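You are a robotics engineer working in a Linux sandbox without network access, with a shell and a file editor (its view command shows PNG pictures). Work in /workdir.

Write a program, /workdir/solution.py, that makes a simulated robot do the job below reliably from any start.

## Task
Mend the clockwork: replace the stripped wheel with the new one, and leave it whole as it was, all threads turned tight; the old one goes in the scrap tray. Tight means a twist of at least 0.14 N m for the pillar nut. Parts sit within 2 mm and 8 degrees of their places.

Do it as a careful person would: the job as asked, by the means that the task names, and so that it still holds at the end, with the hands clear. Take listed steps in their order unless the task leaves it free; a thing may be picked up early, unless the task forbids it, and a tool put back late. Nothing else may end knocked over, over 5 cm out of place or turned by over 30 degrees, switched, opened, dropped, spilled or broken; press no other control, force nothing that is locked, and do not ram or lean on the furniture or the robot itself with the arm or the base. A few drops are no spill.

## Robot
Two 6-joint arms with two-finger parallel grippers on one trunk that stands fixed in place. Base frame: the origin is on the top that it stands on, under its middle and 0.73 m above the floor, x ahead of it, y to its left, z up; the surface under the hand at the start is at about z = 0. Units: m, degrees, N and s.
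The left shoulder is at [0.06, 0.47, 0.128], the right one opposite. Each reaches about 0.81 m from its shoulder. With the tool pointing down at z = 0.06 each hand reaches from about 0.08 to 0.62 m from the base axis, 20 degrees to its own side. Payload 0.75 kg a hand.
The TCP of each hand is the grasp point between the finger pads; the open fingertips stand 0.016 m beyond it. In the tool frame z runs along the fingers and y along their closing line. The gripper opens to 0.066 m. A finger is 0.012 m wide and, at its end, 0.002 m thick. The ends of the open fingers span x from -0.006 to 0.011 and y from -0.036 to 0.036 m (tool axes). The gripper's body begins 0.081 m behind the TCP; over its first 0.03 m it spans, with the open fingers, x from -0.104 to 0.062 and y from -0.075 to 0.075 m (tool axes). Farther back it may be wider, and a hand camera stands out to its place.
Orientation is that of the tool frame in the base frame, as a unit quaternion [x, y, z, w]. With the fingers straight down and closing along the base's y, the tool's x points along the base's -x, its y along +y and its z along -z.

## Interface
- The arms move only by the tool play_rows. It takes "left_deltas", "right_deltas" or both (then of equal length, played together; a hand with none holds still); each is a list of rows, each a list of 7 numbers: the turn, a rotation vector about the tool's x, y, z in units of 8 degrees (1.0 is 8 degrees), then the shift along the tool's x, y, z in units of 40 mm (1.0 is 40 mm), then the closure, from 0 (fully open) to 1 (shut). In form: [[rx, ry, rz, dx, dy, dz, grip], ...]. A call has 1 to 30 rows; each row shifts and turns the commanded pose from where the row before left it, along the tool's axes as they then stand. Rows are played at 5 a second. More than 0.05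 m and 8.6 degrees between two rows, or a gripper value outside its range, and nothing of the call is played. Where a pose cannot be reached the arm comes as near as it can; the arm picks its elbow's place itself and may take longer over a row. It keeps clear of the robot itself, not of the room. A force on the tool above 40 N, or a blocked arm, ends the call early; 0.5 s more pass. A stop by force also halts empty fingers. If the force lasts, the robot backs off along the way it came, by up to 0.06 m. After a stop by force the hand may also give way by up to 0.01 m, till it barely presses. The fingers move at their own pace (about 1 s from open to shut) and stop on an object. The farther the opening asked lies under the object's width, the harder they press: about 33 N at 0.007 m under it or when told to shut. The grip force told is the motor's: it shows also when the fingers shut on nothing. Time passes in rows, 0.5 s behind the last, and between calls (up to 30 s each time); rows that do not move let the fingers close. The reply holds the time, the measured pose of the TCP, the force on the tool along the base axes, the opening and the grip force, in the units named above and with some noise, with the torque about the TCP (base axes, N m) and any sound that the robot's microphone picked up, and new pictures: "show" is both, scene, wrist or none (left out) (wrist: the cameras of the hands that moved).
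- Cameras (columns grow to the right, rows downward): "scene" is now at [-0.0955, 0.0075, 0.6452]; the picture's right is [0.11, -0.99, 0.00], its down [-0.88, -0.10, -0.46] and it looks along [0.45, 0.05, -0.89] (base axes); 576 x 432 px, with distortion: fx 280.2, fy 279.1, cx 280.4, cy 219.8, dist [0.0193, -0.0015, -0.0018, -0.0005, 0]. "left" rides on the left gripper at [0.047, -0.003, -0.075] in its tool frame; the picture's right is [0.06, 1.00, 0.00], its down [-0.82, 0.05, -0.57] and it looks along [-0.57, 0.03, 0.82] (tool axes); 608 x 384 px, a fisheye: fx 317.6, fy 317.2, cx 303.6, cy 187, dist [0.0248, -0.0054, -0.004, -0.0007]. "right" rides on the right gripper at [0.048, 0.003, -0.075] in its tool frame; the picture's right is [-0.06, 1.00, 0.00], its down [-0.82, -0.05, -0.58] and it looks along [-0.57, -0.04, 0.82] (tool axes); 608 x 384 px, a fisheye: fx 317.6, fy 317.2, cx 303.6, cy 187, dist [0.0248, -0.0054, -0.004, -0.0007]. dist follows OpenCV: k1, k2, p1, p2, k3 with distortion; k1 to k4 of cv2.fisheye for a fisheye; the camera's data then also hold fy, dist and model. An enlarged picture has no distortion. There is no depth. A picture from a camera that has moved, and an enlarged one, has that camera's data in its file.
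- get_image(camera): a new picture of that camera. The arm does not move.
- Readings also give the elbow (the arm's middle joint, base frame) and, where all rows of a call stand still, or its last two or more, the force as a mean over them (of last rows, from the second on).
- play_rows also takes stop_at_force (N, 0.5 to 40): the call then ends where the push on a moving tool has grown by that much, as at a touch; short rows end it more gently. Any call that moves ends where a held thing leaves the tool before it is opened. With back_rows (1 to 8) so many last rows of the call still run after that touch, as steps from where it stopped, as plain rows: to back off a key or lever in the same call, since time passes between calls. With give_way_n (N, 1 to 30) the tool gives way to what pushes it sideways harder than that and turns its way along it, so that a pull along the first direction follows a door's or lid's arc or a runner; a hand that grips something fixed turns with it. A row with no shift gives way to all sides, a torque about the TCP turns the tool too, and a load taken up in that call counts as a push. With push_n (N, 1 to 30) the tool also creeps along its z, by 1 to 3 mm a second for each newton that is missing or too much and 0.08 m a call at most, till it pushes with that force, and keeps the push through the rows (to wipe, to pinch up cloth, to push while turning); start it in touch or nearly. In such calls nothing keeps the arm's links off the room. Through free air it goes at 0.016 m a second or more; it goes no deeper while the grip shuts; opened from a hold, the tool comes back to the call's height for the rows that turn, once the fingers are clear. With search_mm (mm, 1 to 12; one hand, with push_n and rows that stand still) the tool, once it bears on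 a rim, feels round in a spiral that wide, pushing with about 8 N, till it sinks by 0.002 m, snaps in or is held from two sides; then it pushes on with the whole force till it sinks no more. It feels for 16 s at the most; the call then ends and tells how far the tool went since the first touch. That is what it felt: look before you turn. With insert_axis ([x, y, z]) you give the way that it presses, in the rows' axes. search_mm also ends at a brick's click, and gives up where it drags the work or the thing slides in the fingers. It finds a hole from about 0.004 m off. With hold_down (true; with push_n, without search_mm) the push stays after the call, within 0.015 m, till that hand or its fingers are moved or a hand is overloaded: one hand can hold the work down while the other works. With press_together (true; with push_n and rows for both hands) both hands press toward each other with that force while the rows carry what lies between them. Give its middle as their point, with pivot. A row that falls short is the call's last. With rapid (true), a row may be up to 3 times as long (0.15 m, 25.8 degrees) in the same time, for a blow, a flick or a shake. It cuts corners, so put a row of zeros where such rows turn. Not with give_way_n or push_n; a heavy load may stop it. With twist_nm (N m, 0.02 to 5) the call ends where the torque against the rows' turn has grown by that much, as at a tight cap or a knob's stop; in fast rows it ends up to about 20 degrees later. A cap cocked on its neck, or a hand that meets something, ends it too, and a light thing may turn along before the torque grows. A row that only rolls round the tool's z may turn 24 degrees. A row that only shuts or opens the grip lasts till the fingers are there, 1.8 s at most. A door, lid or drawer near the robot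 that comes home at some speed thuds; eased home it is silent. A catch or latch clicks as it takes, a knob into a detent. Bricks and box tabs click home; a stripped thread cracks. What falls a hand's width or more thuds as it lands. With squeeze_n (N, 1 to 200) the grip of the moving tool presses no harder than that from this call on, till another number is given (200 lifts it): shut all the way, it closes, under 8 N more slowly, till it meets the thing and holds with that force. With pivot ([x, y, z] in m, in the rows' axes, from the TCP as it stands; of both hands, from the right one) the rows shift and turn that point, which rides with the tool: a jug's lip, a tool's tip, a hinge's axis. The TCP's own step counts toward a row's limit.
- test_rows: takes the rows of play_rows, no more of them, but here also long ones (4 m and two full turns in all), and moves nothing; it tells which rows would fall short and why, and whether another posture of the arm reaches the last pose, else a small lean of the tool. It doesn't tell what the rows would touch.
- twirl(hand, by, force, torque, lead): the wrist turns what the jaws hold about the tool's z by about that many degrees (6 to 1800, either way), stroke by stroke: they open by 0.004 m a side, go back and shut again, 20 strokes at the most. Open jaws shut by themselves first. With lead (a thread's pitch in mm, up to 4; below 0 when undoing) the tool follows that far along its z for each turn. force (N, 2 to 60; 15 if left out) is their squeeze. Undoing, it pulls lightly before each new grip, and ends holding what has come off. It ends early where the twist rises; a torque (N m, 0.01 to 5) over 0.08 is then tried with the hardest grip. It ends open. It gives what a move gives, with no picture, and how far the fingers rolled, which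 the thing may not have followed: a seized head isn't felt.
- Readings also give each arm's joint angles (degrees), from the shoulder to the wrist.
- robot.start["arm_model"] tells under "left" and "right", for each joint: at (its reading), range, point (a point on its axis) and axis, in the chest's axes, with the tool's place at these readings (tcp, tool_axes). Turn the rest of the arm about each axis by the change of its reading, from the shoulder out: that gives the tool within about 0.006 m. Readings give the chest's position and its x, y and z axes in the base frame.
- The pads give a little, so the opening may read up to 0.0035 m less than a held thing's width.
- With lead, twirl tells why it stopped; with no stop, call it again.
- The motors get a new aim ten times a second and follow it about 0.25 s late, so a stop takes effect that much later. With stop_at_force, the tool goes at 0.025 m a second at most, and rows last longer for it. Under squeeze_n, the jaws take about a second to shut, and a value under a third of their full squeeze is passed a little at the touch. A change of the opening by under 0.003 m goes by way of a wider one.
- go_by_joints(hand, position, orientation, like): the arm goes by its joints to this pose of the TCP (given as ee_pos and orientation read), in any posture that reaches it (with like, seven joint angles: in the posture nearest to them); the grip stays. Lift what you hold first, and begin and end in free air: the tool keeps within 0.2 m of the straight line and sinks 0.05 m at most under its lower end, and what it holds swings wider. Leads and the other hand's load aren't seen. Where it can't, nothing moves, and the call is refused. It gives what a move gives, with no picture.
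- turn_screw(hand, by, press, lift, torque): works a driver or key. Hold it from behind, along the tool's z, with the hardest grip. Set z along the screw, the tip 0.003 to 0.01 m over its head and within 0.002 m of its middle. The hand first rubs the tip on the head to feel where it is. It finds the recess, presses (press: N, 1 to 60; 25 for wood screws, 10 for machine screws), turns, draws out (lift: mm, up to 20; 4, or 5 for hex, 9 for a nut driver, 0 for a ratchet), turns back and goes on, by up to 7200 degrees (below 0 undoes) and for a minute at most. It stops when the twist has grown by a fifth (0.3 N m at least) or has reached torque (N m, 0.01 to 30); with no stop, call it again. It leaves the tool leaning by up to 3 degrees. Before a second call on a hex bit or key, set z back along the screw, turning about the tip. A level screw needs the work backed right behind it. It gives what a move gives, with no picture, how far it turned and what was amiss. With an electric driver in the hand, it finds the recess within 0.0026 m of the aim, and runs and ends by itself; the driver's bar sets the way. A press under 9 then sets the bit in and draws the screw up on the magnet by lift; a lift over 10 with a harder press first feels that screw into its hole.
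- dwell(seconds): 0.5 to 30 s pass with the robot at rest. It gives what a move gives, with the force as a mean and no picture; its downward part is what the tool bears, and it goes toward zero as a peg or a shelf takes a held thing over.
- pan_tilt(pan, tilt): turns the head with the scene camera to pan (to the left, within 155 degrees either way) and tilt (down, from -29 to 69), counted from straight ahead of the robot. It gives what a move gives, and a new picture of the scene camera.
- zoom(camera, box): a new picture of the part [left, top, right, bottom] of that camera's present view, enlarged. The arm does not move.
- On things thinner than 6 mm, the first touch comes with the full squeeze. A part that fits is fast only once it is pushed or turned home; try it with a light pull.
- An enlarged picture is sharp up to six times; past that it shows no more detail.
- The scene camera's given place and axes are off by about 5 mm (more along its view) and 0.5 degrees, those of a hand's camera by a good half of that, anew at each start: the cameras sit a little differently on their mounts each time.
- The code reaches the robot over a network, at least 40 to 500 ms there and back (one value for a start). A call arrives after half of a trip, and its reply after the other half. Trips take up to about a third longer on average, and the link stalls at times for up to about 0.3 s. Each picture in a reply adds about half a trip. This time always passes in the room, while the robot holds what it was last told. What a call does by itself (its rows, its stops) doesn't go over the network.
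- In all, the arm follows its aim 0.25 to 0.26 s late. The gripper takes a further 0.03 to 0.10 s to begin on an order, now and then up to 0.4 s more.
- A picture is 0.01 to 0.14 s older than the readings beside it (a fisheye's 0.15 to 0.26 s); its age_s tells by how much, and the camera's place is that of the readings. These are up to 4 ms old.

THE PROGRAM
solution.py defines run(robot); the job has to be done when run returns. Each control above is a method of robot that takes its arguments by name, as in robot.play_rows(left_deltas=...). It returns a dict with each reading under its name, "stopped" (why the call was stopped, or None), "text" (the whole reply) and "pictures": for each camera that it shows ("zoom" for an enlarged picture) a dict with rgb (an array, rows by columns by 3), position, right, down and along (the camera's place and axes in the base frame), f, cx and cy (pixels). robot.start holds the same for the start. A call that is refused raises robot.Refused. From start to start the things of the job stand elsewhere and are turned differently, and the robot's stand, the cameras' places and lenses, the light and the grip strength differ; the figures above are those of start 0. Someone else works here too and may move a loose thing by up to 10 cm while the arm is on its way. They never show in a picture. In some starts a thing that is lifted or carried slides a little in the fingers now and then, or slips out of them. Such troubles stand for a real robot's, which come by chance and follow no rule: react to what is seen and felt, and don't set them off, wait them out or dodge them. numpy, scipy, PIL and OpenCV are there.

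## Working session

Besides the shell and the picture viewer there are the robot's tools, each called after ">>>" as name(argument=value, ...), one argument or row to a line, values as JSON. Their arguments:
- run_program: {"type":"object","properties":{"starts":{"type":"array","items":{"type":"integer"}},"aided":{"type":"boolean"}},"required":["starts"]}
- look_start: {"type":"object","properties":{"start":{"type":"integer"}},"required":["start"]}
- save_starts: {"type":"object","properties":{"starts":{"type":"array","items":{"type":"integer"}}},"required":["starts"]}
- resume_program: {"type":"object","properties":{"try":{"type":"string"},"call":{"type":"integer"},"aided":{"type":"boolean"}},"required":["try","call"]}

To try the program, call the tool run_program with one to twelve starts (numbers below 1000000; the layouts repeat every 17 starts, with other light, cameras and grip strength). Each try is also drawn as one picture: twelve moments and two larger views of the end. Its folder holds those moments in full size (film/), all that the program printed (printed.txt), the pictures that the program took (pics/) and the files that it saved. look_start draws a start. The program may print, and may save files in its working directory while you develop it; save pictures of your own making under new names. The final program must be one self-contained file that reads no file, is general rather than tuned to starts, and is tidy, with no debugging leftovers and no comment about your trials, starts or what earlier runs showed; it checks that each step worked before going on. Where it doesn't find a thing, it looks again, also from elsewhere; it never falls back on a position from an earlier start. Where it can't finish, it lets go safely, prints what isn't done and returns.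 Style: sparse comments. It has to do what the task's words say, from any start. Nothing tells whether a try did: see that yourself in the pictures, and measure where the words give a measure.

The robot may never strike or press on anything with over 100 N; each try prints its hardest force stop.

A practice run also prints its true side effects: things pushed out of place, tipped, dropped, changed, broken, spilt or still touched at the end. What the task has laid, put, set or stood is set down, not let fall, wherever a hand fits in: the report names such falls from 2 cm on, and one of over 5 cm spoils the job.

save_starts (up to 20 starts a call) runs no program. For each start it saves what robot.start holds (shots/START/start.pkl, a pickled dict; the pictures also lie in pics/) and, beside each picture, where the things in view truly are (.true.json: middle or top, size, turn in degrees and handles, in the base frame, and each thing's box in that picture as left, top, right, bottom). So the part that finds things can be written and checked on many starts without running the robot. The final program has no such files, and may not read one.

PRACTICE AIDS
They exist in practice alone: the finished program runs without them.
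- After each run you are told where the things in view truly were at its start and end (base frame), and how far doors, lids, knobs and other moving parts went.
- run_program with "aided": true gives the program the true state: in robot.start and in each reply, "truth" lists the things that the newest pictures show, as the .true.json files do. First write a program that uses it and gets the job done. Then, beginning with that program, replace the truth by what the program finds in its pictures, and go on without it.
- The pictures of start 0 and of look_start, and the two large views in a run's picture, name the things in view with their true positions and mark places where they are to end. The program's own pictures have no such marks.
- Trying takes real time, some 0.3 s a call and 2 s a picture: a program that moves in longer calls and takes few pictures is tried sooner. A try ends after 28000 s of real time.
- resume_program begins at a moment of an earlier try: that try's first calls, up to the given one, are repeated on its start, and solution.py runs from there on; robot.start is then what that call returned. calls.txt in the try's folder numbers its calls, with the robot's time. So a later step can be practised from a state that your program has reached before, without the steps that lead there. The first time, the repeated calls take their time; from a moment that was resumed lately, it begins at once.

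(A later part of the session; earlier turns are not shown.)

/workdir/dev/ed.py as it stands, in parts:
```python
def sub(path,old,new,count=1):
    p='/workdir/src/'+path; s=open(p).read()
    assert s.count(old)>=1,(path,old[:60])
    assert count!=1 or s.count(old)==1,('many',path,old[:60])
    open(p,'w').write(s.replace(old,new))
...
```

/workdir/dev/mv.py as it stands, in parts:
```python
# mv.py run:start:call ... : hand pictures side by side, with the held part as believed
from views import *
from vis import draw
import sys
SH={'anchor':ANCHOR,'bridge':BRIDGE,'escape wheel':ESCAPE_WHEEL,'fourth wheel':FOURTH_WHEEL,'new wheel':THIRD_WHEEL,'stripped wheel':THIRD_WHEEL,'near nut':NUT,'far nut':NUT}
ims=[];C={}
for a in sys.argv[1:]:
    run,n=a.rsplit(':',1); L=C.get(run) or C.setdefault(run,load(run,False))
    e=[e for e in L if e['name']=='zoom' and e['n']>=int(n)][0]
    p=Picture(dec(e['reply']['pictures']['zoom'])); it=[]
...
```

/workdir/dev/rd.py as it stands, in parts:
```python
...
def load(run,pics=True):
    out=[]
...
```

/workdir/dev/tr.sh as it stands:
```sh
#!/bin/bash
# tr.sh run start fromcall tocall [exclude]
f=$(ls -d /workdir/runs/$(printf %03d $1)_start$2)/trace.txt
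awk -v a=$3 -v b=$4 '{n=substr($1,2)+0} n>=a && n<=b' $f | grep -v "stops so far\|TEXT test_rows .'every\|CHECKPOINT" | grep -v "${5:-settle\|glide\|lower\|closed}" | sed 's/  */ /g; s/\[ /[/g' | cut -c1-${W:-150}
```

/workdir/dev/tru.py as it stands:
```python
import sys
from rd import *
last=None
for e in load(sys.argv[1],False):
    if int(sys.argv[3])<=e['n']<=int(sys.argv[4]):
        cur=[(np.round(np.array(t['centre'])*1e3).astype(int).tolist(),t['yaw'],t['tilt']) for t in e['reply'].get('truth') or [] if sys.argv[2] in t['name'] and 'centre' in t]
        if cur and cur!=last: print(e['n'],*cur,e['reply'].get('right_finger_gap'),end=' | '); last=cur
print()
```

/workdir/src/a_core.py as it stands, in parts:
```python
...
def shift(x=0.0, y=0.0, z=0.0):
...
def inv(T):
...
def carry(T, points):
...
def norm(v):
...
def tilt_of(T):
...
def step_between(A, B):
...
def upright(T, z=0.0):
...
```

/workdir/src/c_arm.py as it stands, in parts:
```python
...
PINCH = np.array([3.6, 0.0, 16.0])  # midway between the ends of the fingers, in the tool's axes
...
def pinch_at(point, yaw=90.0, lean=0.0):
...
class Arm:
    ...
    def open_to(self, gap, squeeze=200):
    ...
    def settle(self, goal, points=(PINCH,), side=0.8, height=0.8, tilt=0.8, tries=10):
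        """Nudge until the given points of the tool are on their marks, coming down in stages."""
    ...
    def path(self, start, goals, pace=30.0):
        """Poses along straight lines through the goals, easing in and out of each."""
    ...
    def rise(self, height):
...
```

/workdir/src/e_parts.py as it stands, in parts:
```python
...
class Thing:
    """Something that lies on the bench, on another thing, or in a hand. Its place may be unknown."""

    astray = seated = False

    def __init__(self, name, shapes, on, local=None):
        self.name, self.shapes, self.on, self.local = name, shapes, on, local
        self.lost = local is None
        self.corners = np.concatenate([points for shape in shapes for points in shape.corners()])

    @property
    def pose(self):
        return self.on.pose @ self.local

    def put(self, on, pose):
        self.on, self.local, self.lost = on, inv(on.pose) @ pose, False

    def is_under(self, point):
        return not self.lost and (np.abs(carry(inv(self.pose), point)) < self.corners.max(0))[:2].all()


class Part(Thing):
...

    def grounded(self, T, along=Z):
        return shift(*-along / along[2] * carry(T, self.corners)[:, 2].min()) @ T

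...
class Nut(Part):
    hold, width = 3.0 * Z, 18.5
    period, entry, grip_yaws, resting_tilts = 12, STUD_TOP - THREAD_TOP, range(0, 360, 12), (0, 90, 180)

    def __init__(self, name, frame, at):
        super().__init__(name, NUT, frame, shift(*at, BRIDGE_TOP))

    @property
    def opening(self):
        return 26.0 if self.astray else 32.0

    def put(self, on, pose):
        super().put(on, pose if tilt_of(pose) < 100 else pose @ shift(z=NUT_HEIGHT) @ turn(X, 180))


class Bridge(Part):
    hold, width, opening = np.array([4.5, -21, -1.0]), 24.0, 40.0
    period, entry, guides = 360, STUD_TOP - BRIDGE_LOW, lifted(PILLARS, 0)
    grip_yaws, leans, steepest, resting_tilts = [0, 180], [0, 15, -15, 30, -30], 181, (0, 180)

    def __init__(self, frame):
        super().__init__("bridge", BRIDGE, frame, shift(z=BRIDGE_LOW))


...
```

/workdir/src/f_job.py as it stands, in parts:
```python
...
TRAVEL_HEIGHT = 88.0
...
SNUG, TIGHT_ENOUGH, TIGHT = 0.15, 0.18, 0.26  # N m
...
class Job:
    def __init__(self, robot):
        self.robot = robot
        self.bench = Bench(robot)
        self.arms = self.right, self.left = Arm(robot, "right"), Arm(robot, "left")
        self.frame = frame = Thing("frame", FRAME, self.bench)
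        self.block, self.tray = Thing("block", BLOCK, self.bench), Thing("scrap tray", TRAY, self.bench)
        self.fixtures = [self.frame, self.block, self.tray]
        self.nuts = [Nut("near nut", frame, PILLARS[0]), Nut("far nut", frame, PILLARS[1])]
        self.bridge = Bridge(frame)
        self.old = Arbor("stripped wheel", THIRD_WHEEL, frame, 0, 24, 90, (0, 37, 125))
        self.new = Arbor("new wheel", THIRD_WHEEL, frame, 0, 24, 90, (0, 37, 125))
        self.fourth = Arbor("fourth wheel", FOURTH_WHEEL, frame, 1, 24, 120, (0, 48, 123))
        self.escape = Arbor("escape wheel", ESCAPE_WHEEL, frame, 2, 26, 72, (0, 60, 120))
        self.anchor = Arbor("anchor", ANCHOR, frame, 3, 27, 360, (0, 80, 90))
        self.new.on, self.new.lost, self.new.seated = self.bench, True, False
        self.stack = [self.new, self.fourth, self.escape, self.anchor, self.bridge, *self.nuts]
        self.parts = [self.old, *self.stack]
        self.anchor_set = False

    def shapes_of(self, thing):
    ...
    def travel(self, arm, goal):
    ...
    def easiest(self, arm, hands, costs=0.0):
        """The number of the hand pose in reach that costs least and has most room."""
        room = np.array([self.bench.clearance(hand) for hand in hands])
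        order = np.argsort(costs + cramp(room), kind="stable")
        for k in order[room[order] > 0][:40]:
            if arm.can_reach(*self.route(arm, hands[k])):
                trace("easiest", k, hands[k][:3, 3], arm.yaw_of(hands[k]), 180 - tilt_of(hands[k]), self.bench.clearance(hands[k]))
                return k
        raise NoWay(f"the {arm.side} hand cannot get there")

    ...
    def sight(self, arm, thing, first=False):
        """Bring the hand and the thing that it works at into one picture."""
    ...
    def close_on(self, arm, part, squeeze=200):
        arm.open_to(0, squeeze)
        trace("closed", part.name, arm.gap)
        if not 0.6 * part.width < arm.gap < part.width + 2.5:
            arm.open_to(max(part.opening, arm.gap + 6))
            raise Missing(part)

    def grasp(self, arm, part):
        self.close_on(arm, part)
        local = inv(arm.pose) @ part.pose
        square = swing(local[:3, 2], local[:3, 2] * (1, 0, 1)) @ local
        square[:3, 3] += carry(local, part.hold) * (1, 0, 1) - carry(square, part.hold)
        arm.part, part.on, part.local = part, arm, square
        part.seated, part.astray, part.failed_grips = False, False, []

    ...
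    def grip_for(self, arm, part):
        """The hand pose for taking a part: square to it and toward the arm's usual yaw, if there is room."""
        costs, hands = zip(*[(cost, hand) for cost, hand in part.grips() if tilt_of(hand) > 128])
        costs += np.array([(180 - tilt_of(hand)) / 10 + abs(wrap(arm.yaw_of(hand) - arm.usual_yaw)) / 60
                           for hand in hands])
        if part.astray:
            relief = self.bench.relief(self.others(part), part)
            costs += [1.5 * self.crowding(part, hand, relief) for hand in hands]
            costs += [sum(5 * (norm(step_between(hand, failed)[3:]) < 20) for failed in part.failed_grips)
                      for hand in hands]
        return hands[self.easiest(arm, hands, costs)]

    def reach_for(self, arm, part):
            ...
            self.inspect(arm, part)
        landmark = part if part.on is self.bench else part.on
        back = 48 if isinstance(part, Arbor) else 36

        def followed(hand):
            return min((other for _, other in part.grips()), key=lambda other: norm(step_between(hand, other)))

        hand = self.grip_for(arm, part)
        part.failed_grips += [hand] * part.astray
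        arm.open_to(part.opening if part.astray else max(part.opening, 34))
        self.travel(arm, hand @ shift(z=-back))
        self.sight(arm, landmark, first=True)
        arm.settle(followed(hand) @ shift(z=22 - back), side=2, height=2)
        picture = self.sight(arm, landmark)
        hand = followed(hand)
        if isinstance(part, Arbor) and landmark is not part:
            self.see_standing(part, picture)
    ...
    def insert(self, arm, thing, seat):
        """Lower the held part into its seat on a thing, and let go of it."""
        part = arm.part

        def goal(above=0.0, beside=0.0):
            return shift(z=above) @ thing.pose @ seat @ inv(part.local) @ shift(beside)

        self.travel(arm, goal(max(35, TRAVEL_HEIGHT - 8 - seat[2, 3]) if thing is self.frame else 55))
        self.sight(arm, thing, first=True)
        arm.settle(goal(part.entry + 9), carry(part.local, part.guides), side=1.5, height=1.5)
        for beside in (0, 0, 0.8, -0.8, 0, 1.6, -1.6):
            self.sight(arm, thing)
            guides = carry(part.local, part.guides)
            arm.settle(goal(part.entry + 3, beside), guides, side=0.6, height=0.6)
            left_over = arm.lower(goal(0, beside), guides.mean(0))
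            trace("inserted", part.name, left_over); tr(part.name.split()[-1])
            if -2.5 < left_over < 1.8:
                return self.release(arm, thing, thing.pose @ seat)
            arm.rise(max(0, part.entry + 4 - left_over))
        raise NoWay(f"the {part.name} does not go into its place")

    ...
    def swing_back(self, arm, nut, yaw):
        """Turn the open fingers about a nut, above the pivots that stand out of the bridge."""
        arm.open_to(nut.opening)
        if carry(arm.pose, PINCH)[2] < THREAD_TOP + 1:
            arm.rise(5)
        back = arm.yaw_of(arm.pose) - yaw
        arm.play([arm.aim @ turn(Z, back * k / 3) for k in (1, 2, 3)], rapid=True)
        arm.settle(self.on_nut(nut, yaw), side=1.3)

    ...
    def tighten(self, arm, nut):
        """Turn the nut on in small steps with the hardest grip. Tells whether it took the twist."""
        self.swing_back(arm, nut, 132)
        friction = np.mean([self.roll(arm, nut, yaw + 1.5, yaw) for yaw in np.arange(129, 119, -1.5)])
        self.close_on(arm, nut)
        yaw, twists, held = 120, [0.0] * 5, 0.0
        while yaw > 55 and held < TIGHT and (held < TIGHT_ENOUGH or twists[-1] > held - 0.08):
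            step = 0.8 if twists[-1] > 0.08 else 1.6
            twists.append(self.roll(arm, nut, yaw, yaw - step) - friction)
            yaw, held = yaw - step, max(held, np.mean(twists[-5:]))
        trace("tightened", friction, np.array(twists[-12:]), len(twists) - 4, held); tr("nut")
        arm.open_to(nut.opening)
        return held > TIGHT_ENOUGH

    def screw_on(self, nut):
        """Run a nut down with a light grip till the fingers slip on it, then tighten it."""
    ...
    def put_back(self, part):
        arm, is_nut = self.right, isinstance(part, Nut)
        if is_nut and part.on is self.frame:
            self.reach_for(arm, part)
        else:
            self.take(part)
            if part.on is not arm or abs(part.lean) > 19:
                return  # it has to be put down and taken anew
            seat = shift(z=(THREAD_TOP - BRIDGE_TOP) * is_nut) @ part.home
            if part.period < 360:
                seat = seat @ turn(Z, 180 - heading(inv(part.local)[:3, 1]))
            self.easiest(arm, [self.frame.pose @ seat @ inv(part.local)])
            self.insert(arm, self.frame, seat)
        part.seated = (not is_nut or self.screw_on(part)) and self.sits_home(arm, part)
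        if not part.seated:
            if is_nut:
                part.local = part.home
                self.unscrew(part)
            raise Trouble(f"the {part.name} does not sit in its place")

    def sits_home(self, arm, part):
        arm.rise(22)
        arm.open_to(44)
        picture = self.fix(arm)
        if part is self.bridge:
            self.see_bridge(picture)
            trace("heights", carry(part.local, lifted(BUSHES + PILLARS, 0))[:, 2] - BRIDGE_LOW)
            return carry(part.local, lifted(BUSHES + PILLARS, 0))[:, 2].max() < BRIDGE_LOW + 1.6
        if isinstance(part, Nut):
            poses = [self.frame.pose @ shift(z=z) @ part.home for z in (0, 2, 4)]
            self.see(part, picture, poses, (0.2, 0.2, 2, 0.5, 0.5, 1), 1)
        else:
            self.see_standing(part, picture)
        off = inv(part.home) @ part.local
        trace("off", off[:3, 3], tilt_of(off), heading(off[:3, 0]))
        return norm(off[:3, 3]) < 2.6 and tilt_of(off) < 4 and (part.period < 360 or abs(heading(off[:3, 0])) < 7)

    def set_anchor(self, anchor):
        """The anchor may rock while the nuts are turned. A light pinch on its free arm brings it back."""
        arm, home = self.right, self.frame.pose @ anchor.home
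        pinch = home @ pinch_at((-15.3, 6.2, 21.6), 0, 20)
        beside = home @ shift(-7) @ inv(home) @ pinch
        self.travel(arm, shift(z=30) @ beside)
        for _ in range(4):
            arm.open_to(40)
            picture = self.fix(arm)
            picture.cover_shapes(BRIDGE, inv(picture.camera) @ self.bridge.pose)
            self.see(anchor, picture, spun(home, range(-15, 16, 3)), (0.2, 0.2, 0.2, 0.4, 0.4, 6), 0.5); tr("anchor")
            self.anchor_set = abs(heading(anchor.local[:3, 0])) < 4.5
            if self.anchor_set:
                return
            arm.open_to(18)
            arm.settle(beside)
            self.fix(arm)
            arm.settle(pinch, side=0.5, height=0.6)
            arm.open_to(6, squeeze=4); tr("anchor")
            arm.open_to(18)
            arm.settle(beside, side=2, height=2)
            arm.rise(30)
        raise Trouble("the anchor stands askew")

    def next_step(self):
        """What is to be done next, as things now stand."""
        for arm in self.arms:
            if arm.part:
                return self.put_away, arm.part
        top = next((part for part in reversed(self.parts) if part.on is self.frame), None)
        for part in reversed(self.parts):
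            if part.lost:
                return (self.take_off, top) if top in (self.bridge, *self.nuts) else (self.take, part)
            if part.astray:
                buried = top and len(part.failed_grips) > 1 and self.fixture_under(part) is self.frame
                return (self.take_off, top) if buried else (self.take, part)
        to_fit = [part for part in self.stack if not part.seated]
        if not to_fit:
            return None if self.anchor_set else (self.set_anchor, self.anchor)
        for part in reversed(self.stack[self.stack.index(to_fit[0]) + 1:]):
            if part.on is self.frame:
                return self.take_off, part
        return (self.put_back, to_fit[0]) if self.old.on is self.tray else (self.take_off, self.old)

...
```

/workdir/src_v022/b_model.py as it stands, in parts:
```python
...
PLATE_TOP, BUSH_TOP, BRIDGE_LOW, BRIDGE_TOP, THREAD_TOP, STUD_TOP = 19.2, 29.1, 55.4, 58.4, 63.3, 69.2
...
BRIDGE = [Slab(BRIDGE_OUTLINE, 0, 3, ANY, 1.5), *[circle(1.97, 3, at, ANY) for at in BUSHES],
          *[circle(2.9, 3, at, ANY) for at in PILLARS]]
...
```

```bash
cd /workdir/dev && cp -r ../src ../src_v024 && cat > /tmp/p6.py <<'EOF'
import sys; sys.path.insert(0,'/workdir/dev')
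from ed import *
sub('f_job.py','''        self.travel(arm, goal(max(35, TRAVEL_HEIGHT - 8 - seat[2, 3]) if thing is self.frame else 55))
        self.sight(arm, thing, first=True)
        arm.settle(goal(part.entry + 9), carry(part.local, part.guides), side=1.5, height=1.5)
        for beside in (0, 0, 0.8, -0.8, 0, 1.6, -1.6):
''','''        for beside in (0, 0, 0.8, -0.8, 0, 1.6, -1.6):
            self.travel(arm, goal(max(35, TRAVEL_HEIGHT - 8 - seat[2, 3]) if thing is self.frame else 55))
            self.sight(arm, thing, first=True)
            arm.settle(goal(part.entry + 9), carry(part.local, part.guides), side=1.5, height=1.5)
''')
sub('f_job.py','''        arm.open_to(nut.opening)
        if carry(arm.pose''','''        arm.open_to(44)
        if carry(arm.pose''')
sub('f_job.py',' and (held < TIGHT_ENOUGH or twists[-1] > held - 0.08):',':')
sub('f_job.py','arm.rise(22)\n        arm.open_to(44)','arm.rise(28 if isinstance(part, Arbor) else 22)\n        arm.open_to(44)')
sub('f_job.py','''        return norm(off[:3, 3]) < 2.6 and tilt_of(off) < 4 and''','''        return norm(off[:3, 3]) < 2.6 and tilt_of(off) < 2.2 and''')
sub('f_job.py','order[room[order] > 0][:40]','order[room[order] > 0][:100]')
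# bridge: second hold
sub('e_parts.py','''    def __init__(self, frame):
        super().__init__("bridge", BRIDGE, frame, shift(z=BRIDGE_LOW))
''','''    short_arm = np.array([-20.5, -1.7, -1.0])  # a second hold, for where the first leaves the hand no room

    def __init__(self, frame):
        super().__init__("bridge", BRIDGE, frame, shift(z=BRIDGE_LOW))

    @property
    def is_held_square(self):
        return super().is_held_square and self.local[0, 1] < -0.7

    def hold_near(self, point):
        return min(self.hold, self.short_arm, key=lambda hold: norm(hold - point))

    def grips(self):
        return super().grips() + [(8 + abs(lean) / 6, self.pose @ pinch_at(self.short_arm, yaw, lean))
                                  for yaw in (0, 180) for lean in self.leans]
''')
sub('e_parts.py','''181, (0, 180)

''','''181, (0, 180)
''')
sub('e_parts.py','''    def grounded(self''','''    @property
    def is_held_square(self):
        return abs(self.lean) < 19

    def hold_near(self, point):
        return self.hold

    def grounded(self''')
sub('e_parts.py','hold, width = 3.0 * Z, 18.5','hold, width, leans = 3.0 * Z, 18.5, [0, 24, -24]')
sub('f_job.py','''        square[:3, 3] += carry(local, part.hold) * (1, 0, 1) - carry(square, part.hold)
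''','''        hold = part.hold_near(carry(inv(local), PINCH))
        square[:3, 3] += carry(local, hold) * (1, 0, 1) - carry(square, hold)
''')
sub('f_job.py','0.6 * part.width','0.55 * part.width')
sub('f_job.py','if part.on is not arm or abs(part.lean) > 19:','if part.on is not arm or not part.is_held_square:')
sub('f_job.py','''        if part.astray:
            relief''','''        if part.astray or part.failed_grips:
            relief''')
sub('f_job.py','''            costs += [sum(5 * (norm(step_between(hand, failed)[3:]) < 20) for failed in part.failed_grips)
                      for hand in hands]
''','''            costs += [sum(5 * (norm(step_between(hand, failed)) < 22) for failed in part.failed_grips)
                      for hand in hands]
''')
sub('f_job.py','part.failed_grips += [hand] * part.astray','part.failed_grips += [hand] * (landmark is part)')
# train check
sub('f_job.py','        self.anchor_set = False\n','        self.anchor_set = self.bridge_tried = False\n')
sub('f_job.py','''            self.insert(arm, self.frame, seat)
        part.seated = (not is_nut or self.screw_on(part)) and self.sits_home(arm, part)
''','''            self.bridge_tried |= part is self.bridge
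            self.insert(arm, self.frame, seat)
        tight = not is_nut or self.screw_on(part)
        arm.rise(28 if isinstance(part, Arbor) else 22)
        part.seated = tight and self.sits_home(arm, part)
''')
sub('f_job.py','''        arm.rise(28 if isinstance(part, Arbor) else 22)
        arm.open_to(44)''','''        arm.open_to(44)''')
sub('f_job.py','''    def set_anchor(self''','''    def check_train(self, bridge):
        """The bridge would not go on: see whether the arbors under it still stand upright."""
        self.bridge_tried = False
        for part in reversed(self.stack[:self.stack.index(bridge)]):
            self.travel(self.right, self.frame.pose @ part.home @ pinch_at(part.hold + 34 * Z))
            part.seated = False
            part.seated = self.sits_home(self.right, part)

    def set_anchor(self''')
sub('f_job.py','''        return (self.put_back, to_fit[0]) if''','''        if to_fit[0] is self.bridge and self.bridge_tried:
            return self.take_off if self.bridge.on is self.frame else self.check_train, self.bridge
        return (self.put_back, to_fit[0]) if''')
EOF
python3 /tmp/p6.py; grep -h " off \[" ../runs/02[34]_*/trace.txt -B1 | grep -A1 "see .* nut" | grep " off" | sed 's/\[ */ /g; s/\]/ /g' | awk '{printf "%.1f/%.1f ",$5,$6}'; echo;  grep -h "heights" ../runs/02[34]_*/trace.txt | sed 's/\[ */ /g; s/\]/ /g' | awk '{m=-9;for(i=3;i<=NF;i++)if($i>m)m=$i; printf "%.1f ",m}'; echo; grep -h "see anchor" ../runs/02[34]_*/trace.txt | awk '{printf "%s ",$4}' | tr ' ' '\n' | sort -n | head -8 | tr '\n' ' '; for n in "near nut" "far nut" bridge "new wheel" "fourth wheel" "escape wheel" "stripped wheel" block "scrap tray"; do echo -n "| $n: "; grep -h "see $n" ../runs/02[34]_*/trace.txt | sed "s/.*see $n //" | awk '{print $1}' | sort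 -n | head -6 | tr '\n' ' '; done; echo -n "| fix "; grep -h " fix " ../runs/02[34]_*/trace.txt | awk '{print $3}' | sort -n | head -6 | tr '\n' ' '
```

```text
0.1/0.2 0.1/0.1 -0.7/0.4 -0.1/0.2 0.3/0.0 0.4/0.3 1.0/0.2 0.1/0.1 0.2/0.2 -0.6/0.3 0.7/0.4 -0.4/0.3 0.4/0.1 -0.5/0.2 -0.1/0.1 -0.2/0.1 -0.1/0.1 -0.1/0.2 -0.1/0.1 -0.1/0.1 0.1/0.1 -0.2/0.2 
0.1 0.2 0.1 0.3 0.0 0.4 0.3 7.1 6.8 6.6 0.1 -0.2 -0.3 -0.2 
0.53 0.55 0.55 0.55 0.55 0.56 0.56 0.56 | near nut: 0.46 0.47 0.48 0.48 0.50 0.50 | far nut: 0.00 0.01 0.47 0.50 0.52 0.52 | bridge: 0.06 0.14 0.62 0.62 0.63 0.66 | new wheel: 0.59 0.62 0.62 0.65 0.66 0.66 | fourth wheel: 0.53 0.53 0.56 0.57 0.58 0.59 | escape wheel: 0.51 0.51 0.52 0.53 0.53 0.54 | stripped wheel: 0.66 0.67 0.68 0.70 0.71 0.71 | block: 0.33 0.55 0.57 0.58 0.59 0.59 | scrap tray: 0.69 0.70 0.70 0.70 0.71 0.72 | fix 0.49 0.50 0.53 0.53 0.53 0.54 
```

```bash
cd /workdir/dev && grep "see block 0.[345]" ../runs/02[34]_*/trace.txt | sed 's/  */ /g' | cut -c9-150; grep -h "see block" ../runs/02[34]_*/trace.txt | sed 's/\[ */ /g; s/\]/ /g' | awk '{print $7}' | sort -n | awk '{a[NR]=$1} END{print NR,a[1],a[3],a[10],a[int(NR/2)],a[NR-9],a[NR-2],a[NR]}'
```

```text
023_start40/trace.txt:[628] see block 0.59 [-0.57 -0.27 0.2 -0.05 0.02 0.56] [ 186.1 -270.84 0.84] 0.64 6.56
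023_start42/trace.txt:[571] see block 0.33 [-2.26 2.38 0.64 0.22 0.12 0.13] [ 193.49 -205.49 1.03] 0.23 -14.27
023_start43/trace.txt:[523] see block 0.58 [-0.06 -0.48 0. 0. 0. -0.02] [ 259.69 -304.1 0.18] 0.34 -12.59
024_start44/trace.txt:[571] see block 0.59 [-0.05 -1.08 0.02 0.04 0.01 0.5 ] [ -37.09 -256.92 -0.4 ] 0.17 2.76
024_start47/trace.txt:[561] see block 0.59 [ 0.02 -0.4 0.05 0.01 -0.01 0.34] [ 99.22 -165.5 -0.14] 0.08 12.03
024_start48/trace.txt:[292] see block 0.57 [-0.66 0.06 -0. -0.01 0. 0.21] [ 171.96 -345.22 -0.1 ] 0.34 167.78
024_start48/trace.txt:[496] see block 0.55 [-0.06 -0.19 -0.03 0. 0. -0.14] [ 172.46 -344.98 0.31] 0.44 167.91
024_start62/trace.txt:[418] see block 0.59 [-0.03 -0.14 0.28 -0.11 -0.13 0.45] [ 109.66 -191.99 0.44] 0.30 36.88
264 -4.57 -1.1 -0.59 0.03 0.76 1.45 2.08
```

```bash
cd /workdir/dev && W=140 ./tr.sh 23 42 560 575 "glide\|settle"; python3 tru.py 23:42 "block" 540 580;  python3 tru.py 23:42 "anchor" 540 580; python3 mv.py 23:42:565 23:42:571 24:48:496 24:44:571
```

```text
[562] see block 0.82 [-0.43 -0.06 -0. -0.07 -0.04 0.03] [196.2 -208.16 0.34] 0.45 -14.51
[562] see anchor 0.73 [-0.14 0.24 -0.76 0.15 -0.01 0.4 ] [185.13 -155.89 7.06] 3.22 0.64
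[567] see block 0.75 [-0.44 0.3 0.05 0.01 -0.07 0.12] [195.76 -207.87 0.39] 0.48 -14.39
[568] closed anchor 3.60
[571] held anchor 0.42 [-0.03 -0.2 -0.11 -0.02 0.15 -0.05] 0.45 [0.09 -0.19 -0.54 0.06 -0.03 -0.16] 3.60
[571] see block 0.33 [-2.26 2.38 0.64 0.22 0.12 0.13] [193.49 -205.49 1.03] 0.23 -14.27
[571] free by 6.69
[574] held anchor 0.50 [0.03 0.05 -0.11 -0.04 -0.01 -0.06] 0.50 [0.26 0.1 -0.62 -0.06 -0.09 -0.31] 3.60
[575] easiest 0 [182.95 -42.47 61.65] 131.65 0.35 58.83
540 ([185, -207, 9], -105.0, 0) 0.0036 | 568 ([185, -206, 9], -105.0, 0) 0.0036 | 569 ([184, -208, 12], -105.0, 2) 0.0036 | 570 ([184, -208, 9], -105.0, 0) 0.0036 | 
540 ([173, -150, 29], -90.0, 3) 0.0036 | 568 ([173, -149, 29], -89.0, 3) 0.0036 | 569 ([172, -151, 34], -90.0, 3) 0.0036 | 570 ([172, -151, 36], -90.0, 3) 0.0036 | 571 ([172, -151, 37], -90.0, 3) None | 572 ([172, -152, 49], -90.0, 3) 0.0036 | 573 ([172, -152, 65], -90.0, 3) 0.0036 | 574 ([172, -152, 66], -90.0, 3) None | 576 ([175, -38, 103], -90.0, 0) 0.0036 | 578 ([173, -39, 85], -90.0, 0) 0.0036 | 579 ([173, -39, 67], -90.0, 1) 0.0036 | 580 ([174, -40, 60], -90.0, 0) 0.0036 | 
```

```bash
cd /workdir/dev && python3 - <<'EOF'
from rd import *
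for r,n,nm in (('17:31',78,'nut'),('21:31',607,'train bridge'),('24:49',919,'nut'),('24:54',102,'nut')):
    L={e['n']:e for e in load(r,False)}
    k=max(i for i in L if i<n and L[i]['reply'].get('right_finger_gap',0)>0.026)+1
    print(r,[(i,round(L[i]['reply']['time']-L[n]['reply']['time'],1),(np.array(L[i]['reply']['right_ee_pos'])*1e3).round().astype(int).tolist()) for i in range(max(k,n-5),n+1) if L[i]['name']=='play_rows'])
    print('   ',[(t['centre'],t['tilt']) for i in (n+3,) if i in L for t in L[i]['reply'].get('truth') or [] if nm in t['name']])
EOF
for r in 021_start31 024_start49 024_start54; do echo $r; grep " held " ../runs/$r/trace.txt | sed 's/ nut//; s/ wheel//; s/\[ */ /g; s/\]/ /g' | awk '{ if ($14>1.2 || $16>2.5 || $16<-2.5 || $12>1 || $12<-1) printf "%s %s %s/%s (%s %s %s); ",$1,$3,$4,$11,$12,$14,$16}'; echo; done
```

```text
17:31 [(73, -6.6, [176, -155, 86]), (74, -5.7, [176, -155, 86]), (75, -3.5, [177, -154, 102]), (78, 0.0, [205, -233, 101])]
    []
21:31 [(605, -3.1, [322, -257, 17]), (606, -0.9, [322, -258, 32]), (607, 0.0, [322, -258, 32])]
    [([0.309, -0.281, 0.002], 0)]
24:49 [(914, -6.8, [219, -107, 17]), (915, -4.9, [219, -108, 29]), (916, -2.9, [218, -109, 44]), (919, 0.0, [214, -106, 101])]
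    [([0.217, -0.12, 0.005], 0), ([0.28, -0.189, 0.005], 0)]
24:54 [(97, -6.8, [175, -60, 89]), (99, -4.4, [175, -61, 98]), (100, -3.0, [174, -63, 100]), (102, 0.0, [250, -48, 104])]
    [([0.145, 0.013, 0.063], 0), ([0.261, -0.108, 0.005], 0)]
021_start31
83 far 0.53/0.53 (-0.93 1.66 -1.66); 271 escape 0.58/0.59 (1.79 -0.16 4.75); 348 stripped 0.62/0.65 (1.22 1.31 4.85); 448 new 0.66/0.68 (0.57 1.98 1.82); 536 escape 0.48/0.55 (0.18 4.11 3.31); 607 play_rows 'stopped/held (thing the the); 607 the right/1 ((right the thing); 678 near 0.57/0.57 (-1.41 1.5 -4.44); 
024_start49
471 new 0.62/0.63 (-0.58 -0.9 -3.46); 527 fourth 0.52/0.54 (0.22 2.05 2.09); 568 escape 0.47/0.50 (0.22 3.16 3.03); 668 bridge 0.78/0.79 (-0.49 -0.65 -2.6); 690 bridge 0.40/0.59 (0.14 1.69 4.91); 706 bridge 0.26/0.51 (0.24 1.66 4.86); 771 bridge 0.35/0.57 (0.25 2.18 5.93); 783 bridge 0.28/0.50 (0.28 1.96 4.91); 919 play_rows 'stopped/held (thing the the); 919 stopped in/thing (left tool; commanded); 953 near 0.47/0.49 (-0.43 1.27 0.48); 
024_start54
102 play_rows 'stopped/held (thing the the); 102 stopped in/thing (left tool; commanded); 
```

```bash
cd /workdir && ls && ls src dev && wc -l src/*.py && cat dev/mk.sh && cat dev/e20.py dev/e21.py
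```

```text
dev
pics
runs
shots
solution.py
src
src_v018
src_v021
src_v022
src_v024
start0
dev:
ba.py
base0.py
crop.py
dr.py
e1.py
e10.py
e11.py
e12.py
e13.py
e2.py
e20.py
e21.py
e3.py
e4.py
e5.py
e6.py
e7.py
e8.py
e9.py
ed.py
en.py
evs.py
harness.py
hv.py
lay.py
mk.sh
mkset.py
mv.py
ov.sh
rd.py
rec.py
replay.py
sheet.py
show.py
src_v1
st.py
st.sh
sw.py
t1.py
t10.py
t11.py
t12.py
t13.py
t14.py
t15.py
t16.py
t17.py
t18.py
t19.py
t2.py
t20.py
t21.py
t22.py
t23.py
t24.py
t25.py
t26.py
t27.py
t28.py
t29.py
t3.py
t4.py
t5.py
t6.py
t7.py
t8.py
t9.py
tb.sh
tg.py
tm.py
tr.sh
tru.py
v6.pkl
v7.pkl
views.py
vis.py

src:
a_core.py
b_model.py
c_arm.py
d_bench.py
e_parts.py
f_job.py
z_run.py
  479 src/a_core.py
   69 src/b_model.py
  305 src/c_arm.py
  148 src/d_bench.py
  130 src/e_parts.py
  744 src/f_job.py
   10 src/z_run.py
 1885 total
#!/bin/bash
cd /workdir; cat src/[a-z]_*.py dev/harness.py dev/$1.py > solution.py; python3 -c "import ast;ast.parse(open('solution.py').read())"; date
_run=run
def run(robot):
    _run(Rec(robot))
def true_of(j,part):
    key={'near nut':'pillar nut','far nut':'pillar nut','bridge':'train bridge','anchor':'blue anchor'}.get(part.name,part.name)
    ts=[t for t in _REC[0].truth or [] if t['name']==key and 'centre' in t]
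    if 'nut' in key:
        other=[n for n in j.nuts if n is not part][0]
        ts=sorted(ts,key=lambda t:-norm(np.array(t['centre'])*1e3-other.at))
        ts=[t for t in ts if norm(np.array(t['centre'])*1e3-other.at)>10]
    return ts[0] if ts else None
ASSIST=True
class Dev(Job):
    def pick(s,part,picture,near,reach,known):
        t=true_of(s,part)
        keep('hunt',part=part.name,near=np.array(near),reach=reach,camera=picture.camera,covered=np.packbits(picture.covered>0),known=[(x.name,x.pose) for x in s.others(part)],true=t,believed=None if part.local is None else part.pose)
        if not ASSIST: return Job.pick(s,part,picture,near,reach,known)
        if t is None: return Fit(np.eye(4))
        c=np.array(t['centre'])*1e3; trace('   true',c,t['tilt'])
        if not picture.shows(carry(inv(picture.camera),[c]))[0]: return Fit(np.eye(4))
        fold=lambda a:min(a,180-a) if 'nut' in part.name else a
        f=max(picture.hunt(part,c,12,known),key=lambda f:f.score-abs(fold(tilt_of(f.pose))-fold(t['tilt']))/100)
        trace('   assisted',f.score)
        return Fit(f.pose,0.9)
    def drop(s,part):
        arm=part.on; rng=s.rng; s.dropped.append(part.name); s.tries=0
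        if rng.random()<0.5: to=shift(*rng.normal(0,9,2),rng.uniform(0,10))@arm.pose
        else:
            goal=s.tray if part is s.old else s.block
            to=s.raised(arm,shift(*(goal.pose-arm.pose)[:2,3]*rng.uniform(.15,1.05))@arm.pose)
        s.travel(arm,to); trace('=== DROP',part.name,part.at,carry(inv(s.frame.pose),part.at))
        arm.open_to(arm.gap+9); arm.open_to(0)
        raise Trouble('dropped')
    def next_step(s):
        step=Job.next_step(s)
        if step is None: return None
        action,part=step
        if _REC[0].n>LIMIT: return None
        if action==s.put_away and part.name not in s.dropped: return s.drop,part
        if action==s.put_back and part is s.new and part.name not in s.dropped: return s.take,part
        bad=[p for p in s.parts if p.lost or p.astray]
        s.tries+=bool(bad)
        if bad and s.tries>4:
            trace('=== GIVEN UP',bad[0].name); p=bad[0]; s.parts.remove(p)
            if p in s.stack: s.stack.remove(p)
            if p is s.old: p.on=s.tray
            p.lost=False
            return s.next_step()
        return step
LIMIT=1050
def trace_step(j,action,part):
    rng=j.rng; j.rng=None; checkpoint('',j); j.rng=rng; trace('=== STEP',_K[0],action.__name__,part.name); _K[0]+=1
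def run(robot):
    rec=Rec(robot); j=Dev(rec); j.dropped=[]; j.tries=0; j.rng=np.random.default_rng(int(abs(robot.start['left_ee_pos'][0])*1e5))
    j.unfold()
    for _ in range(3):
        try: j.work(); break
        except Trouble: pass
    j.finish()
```

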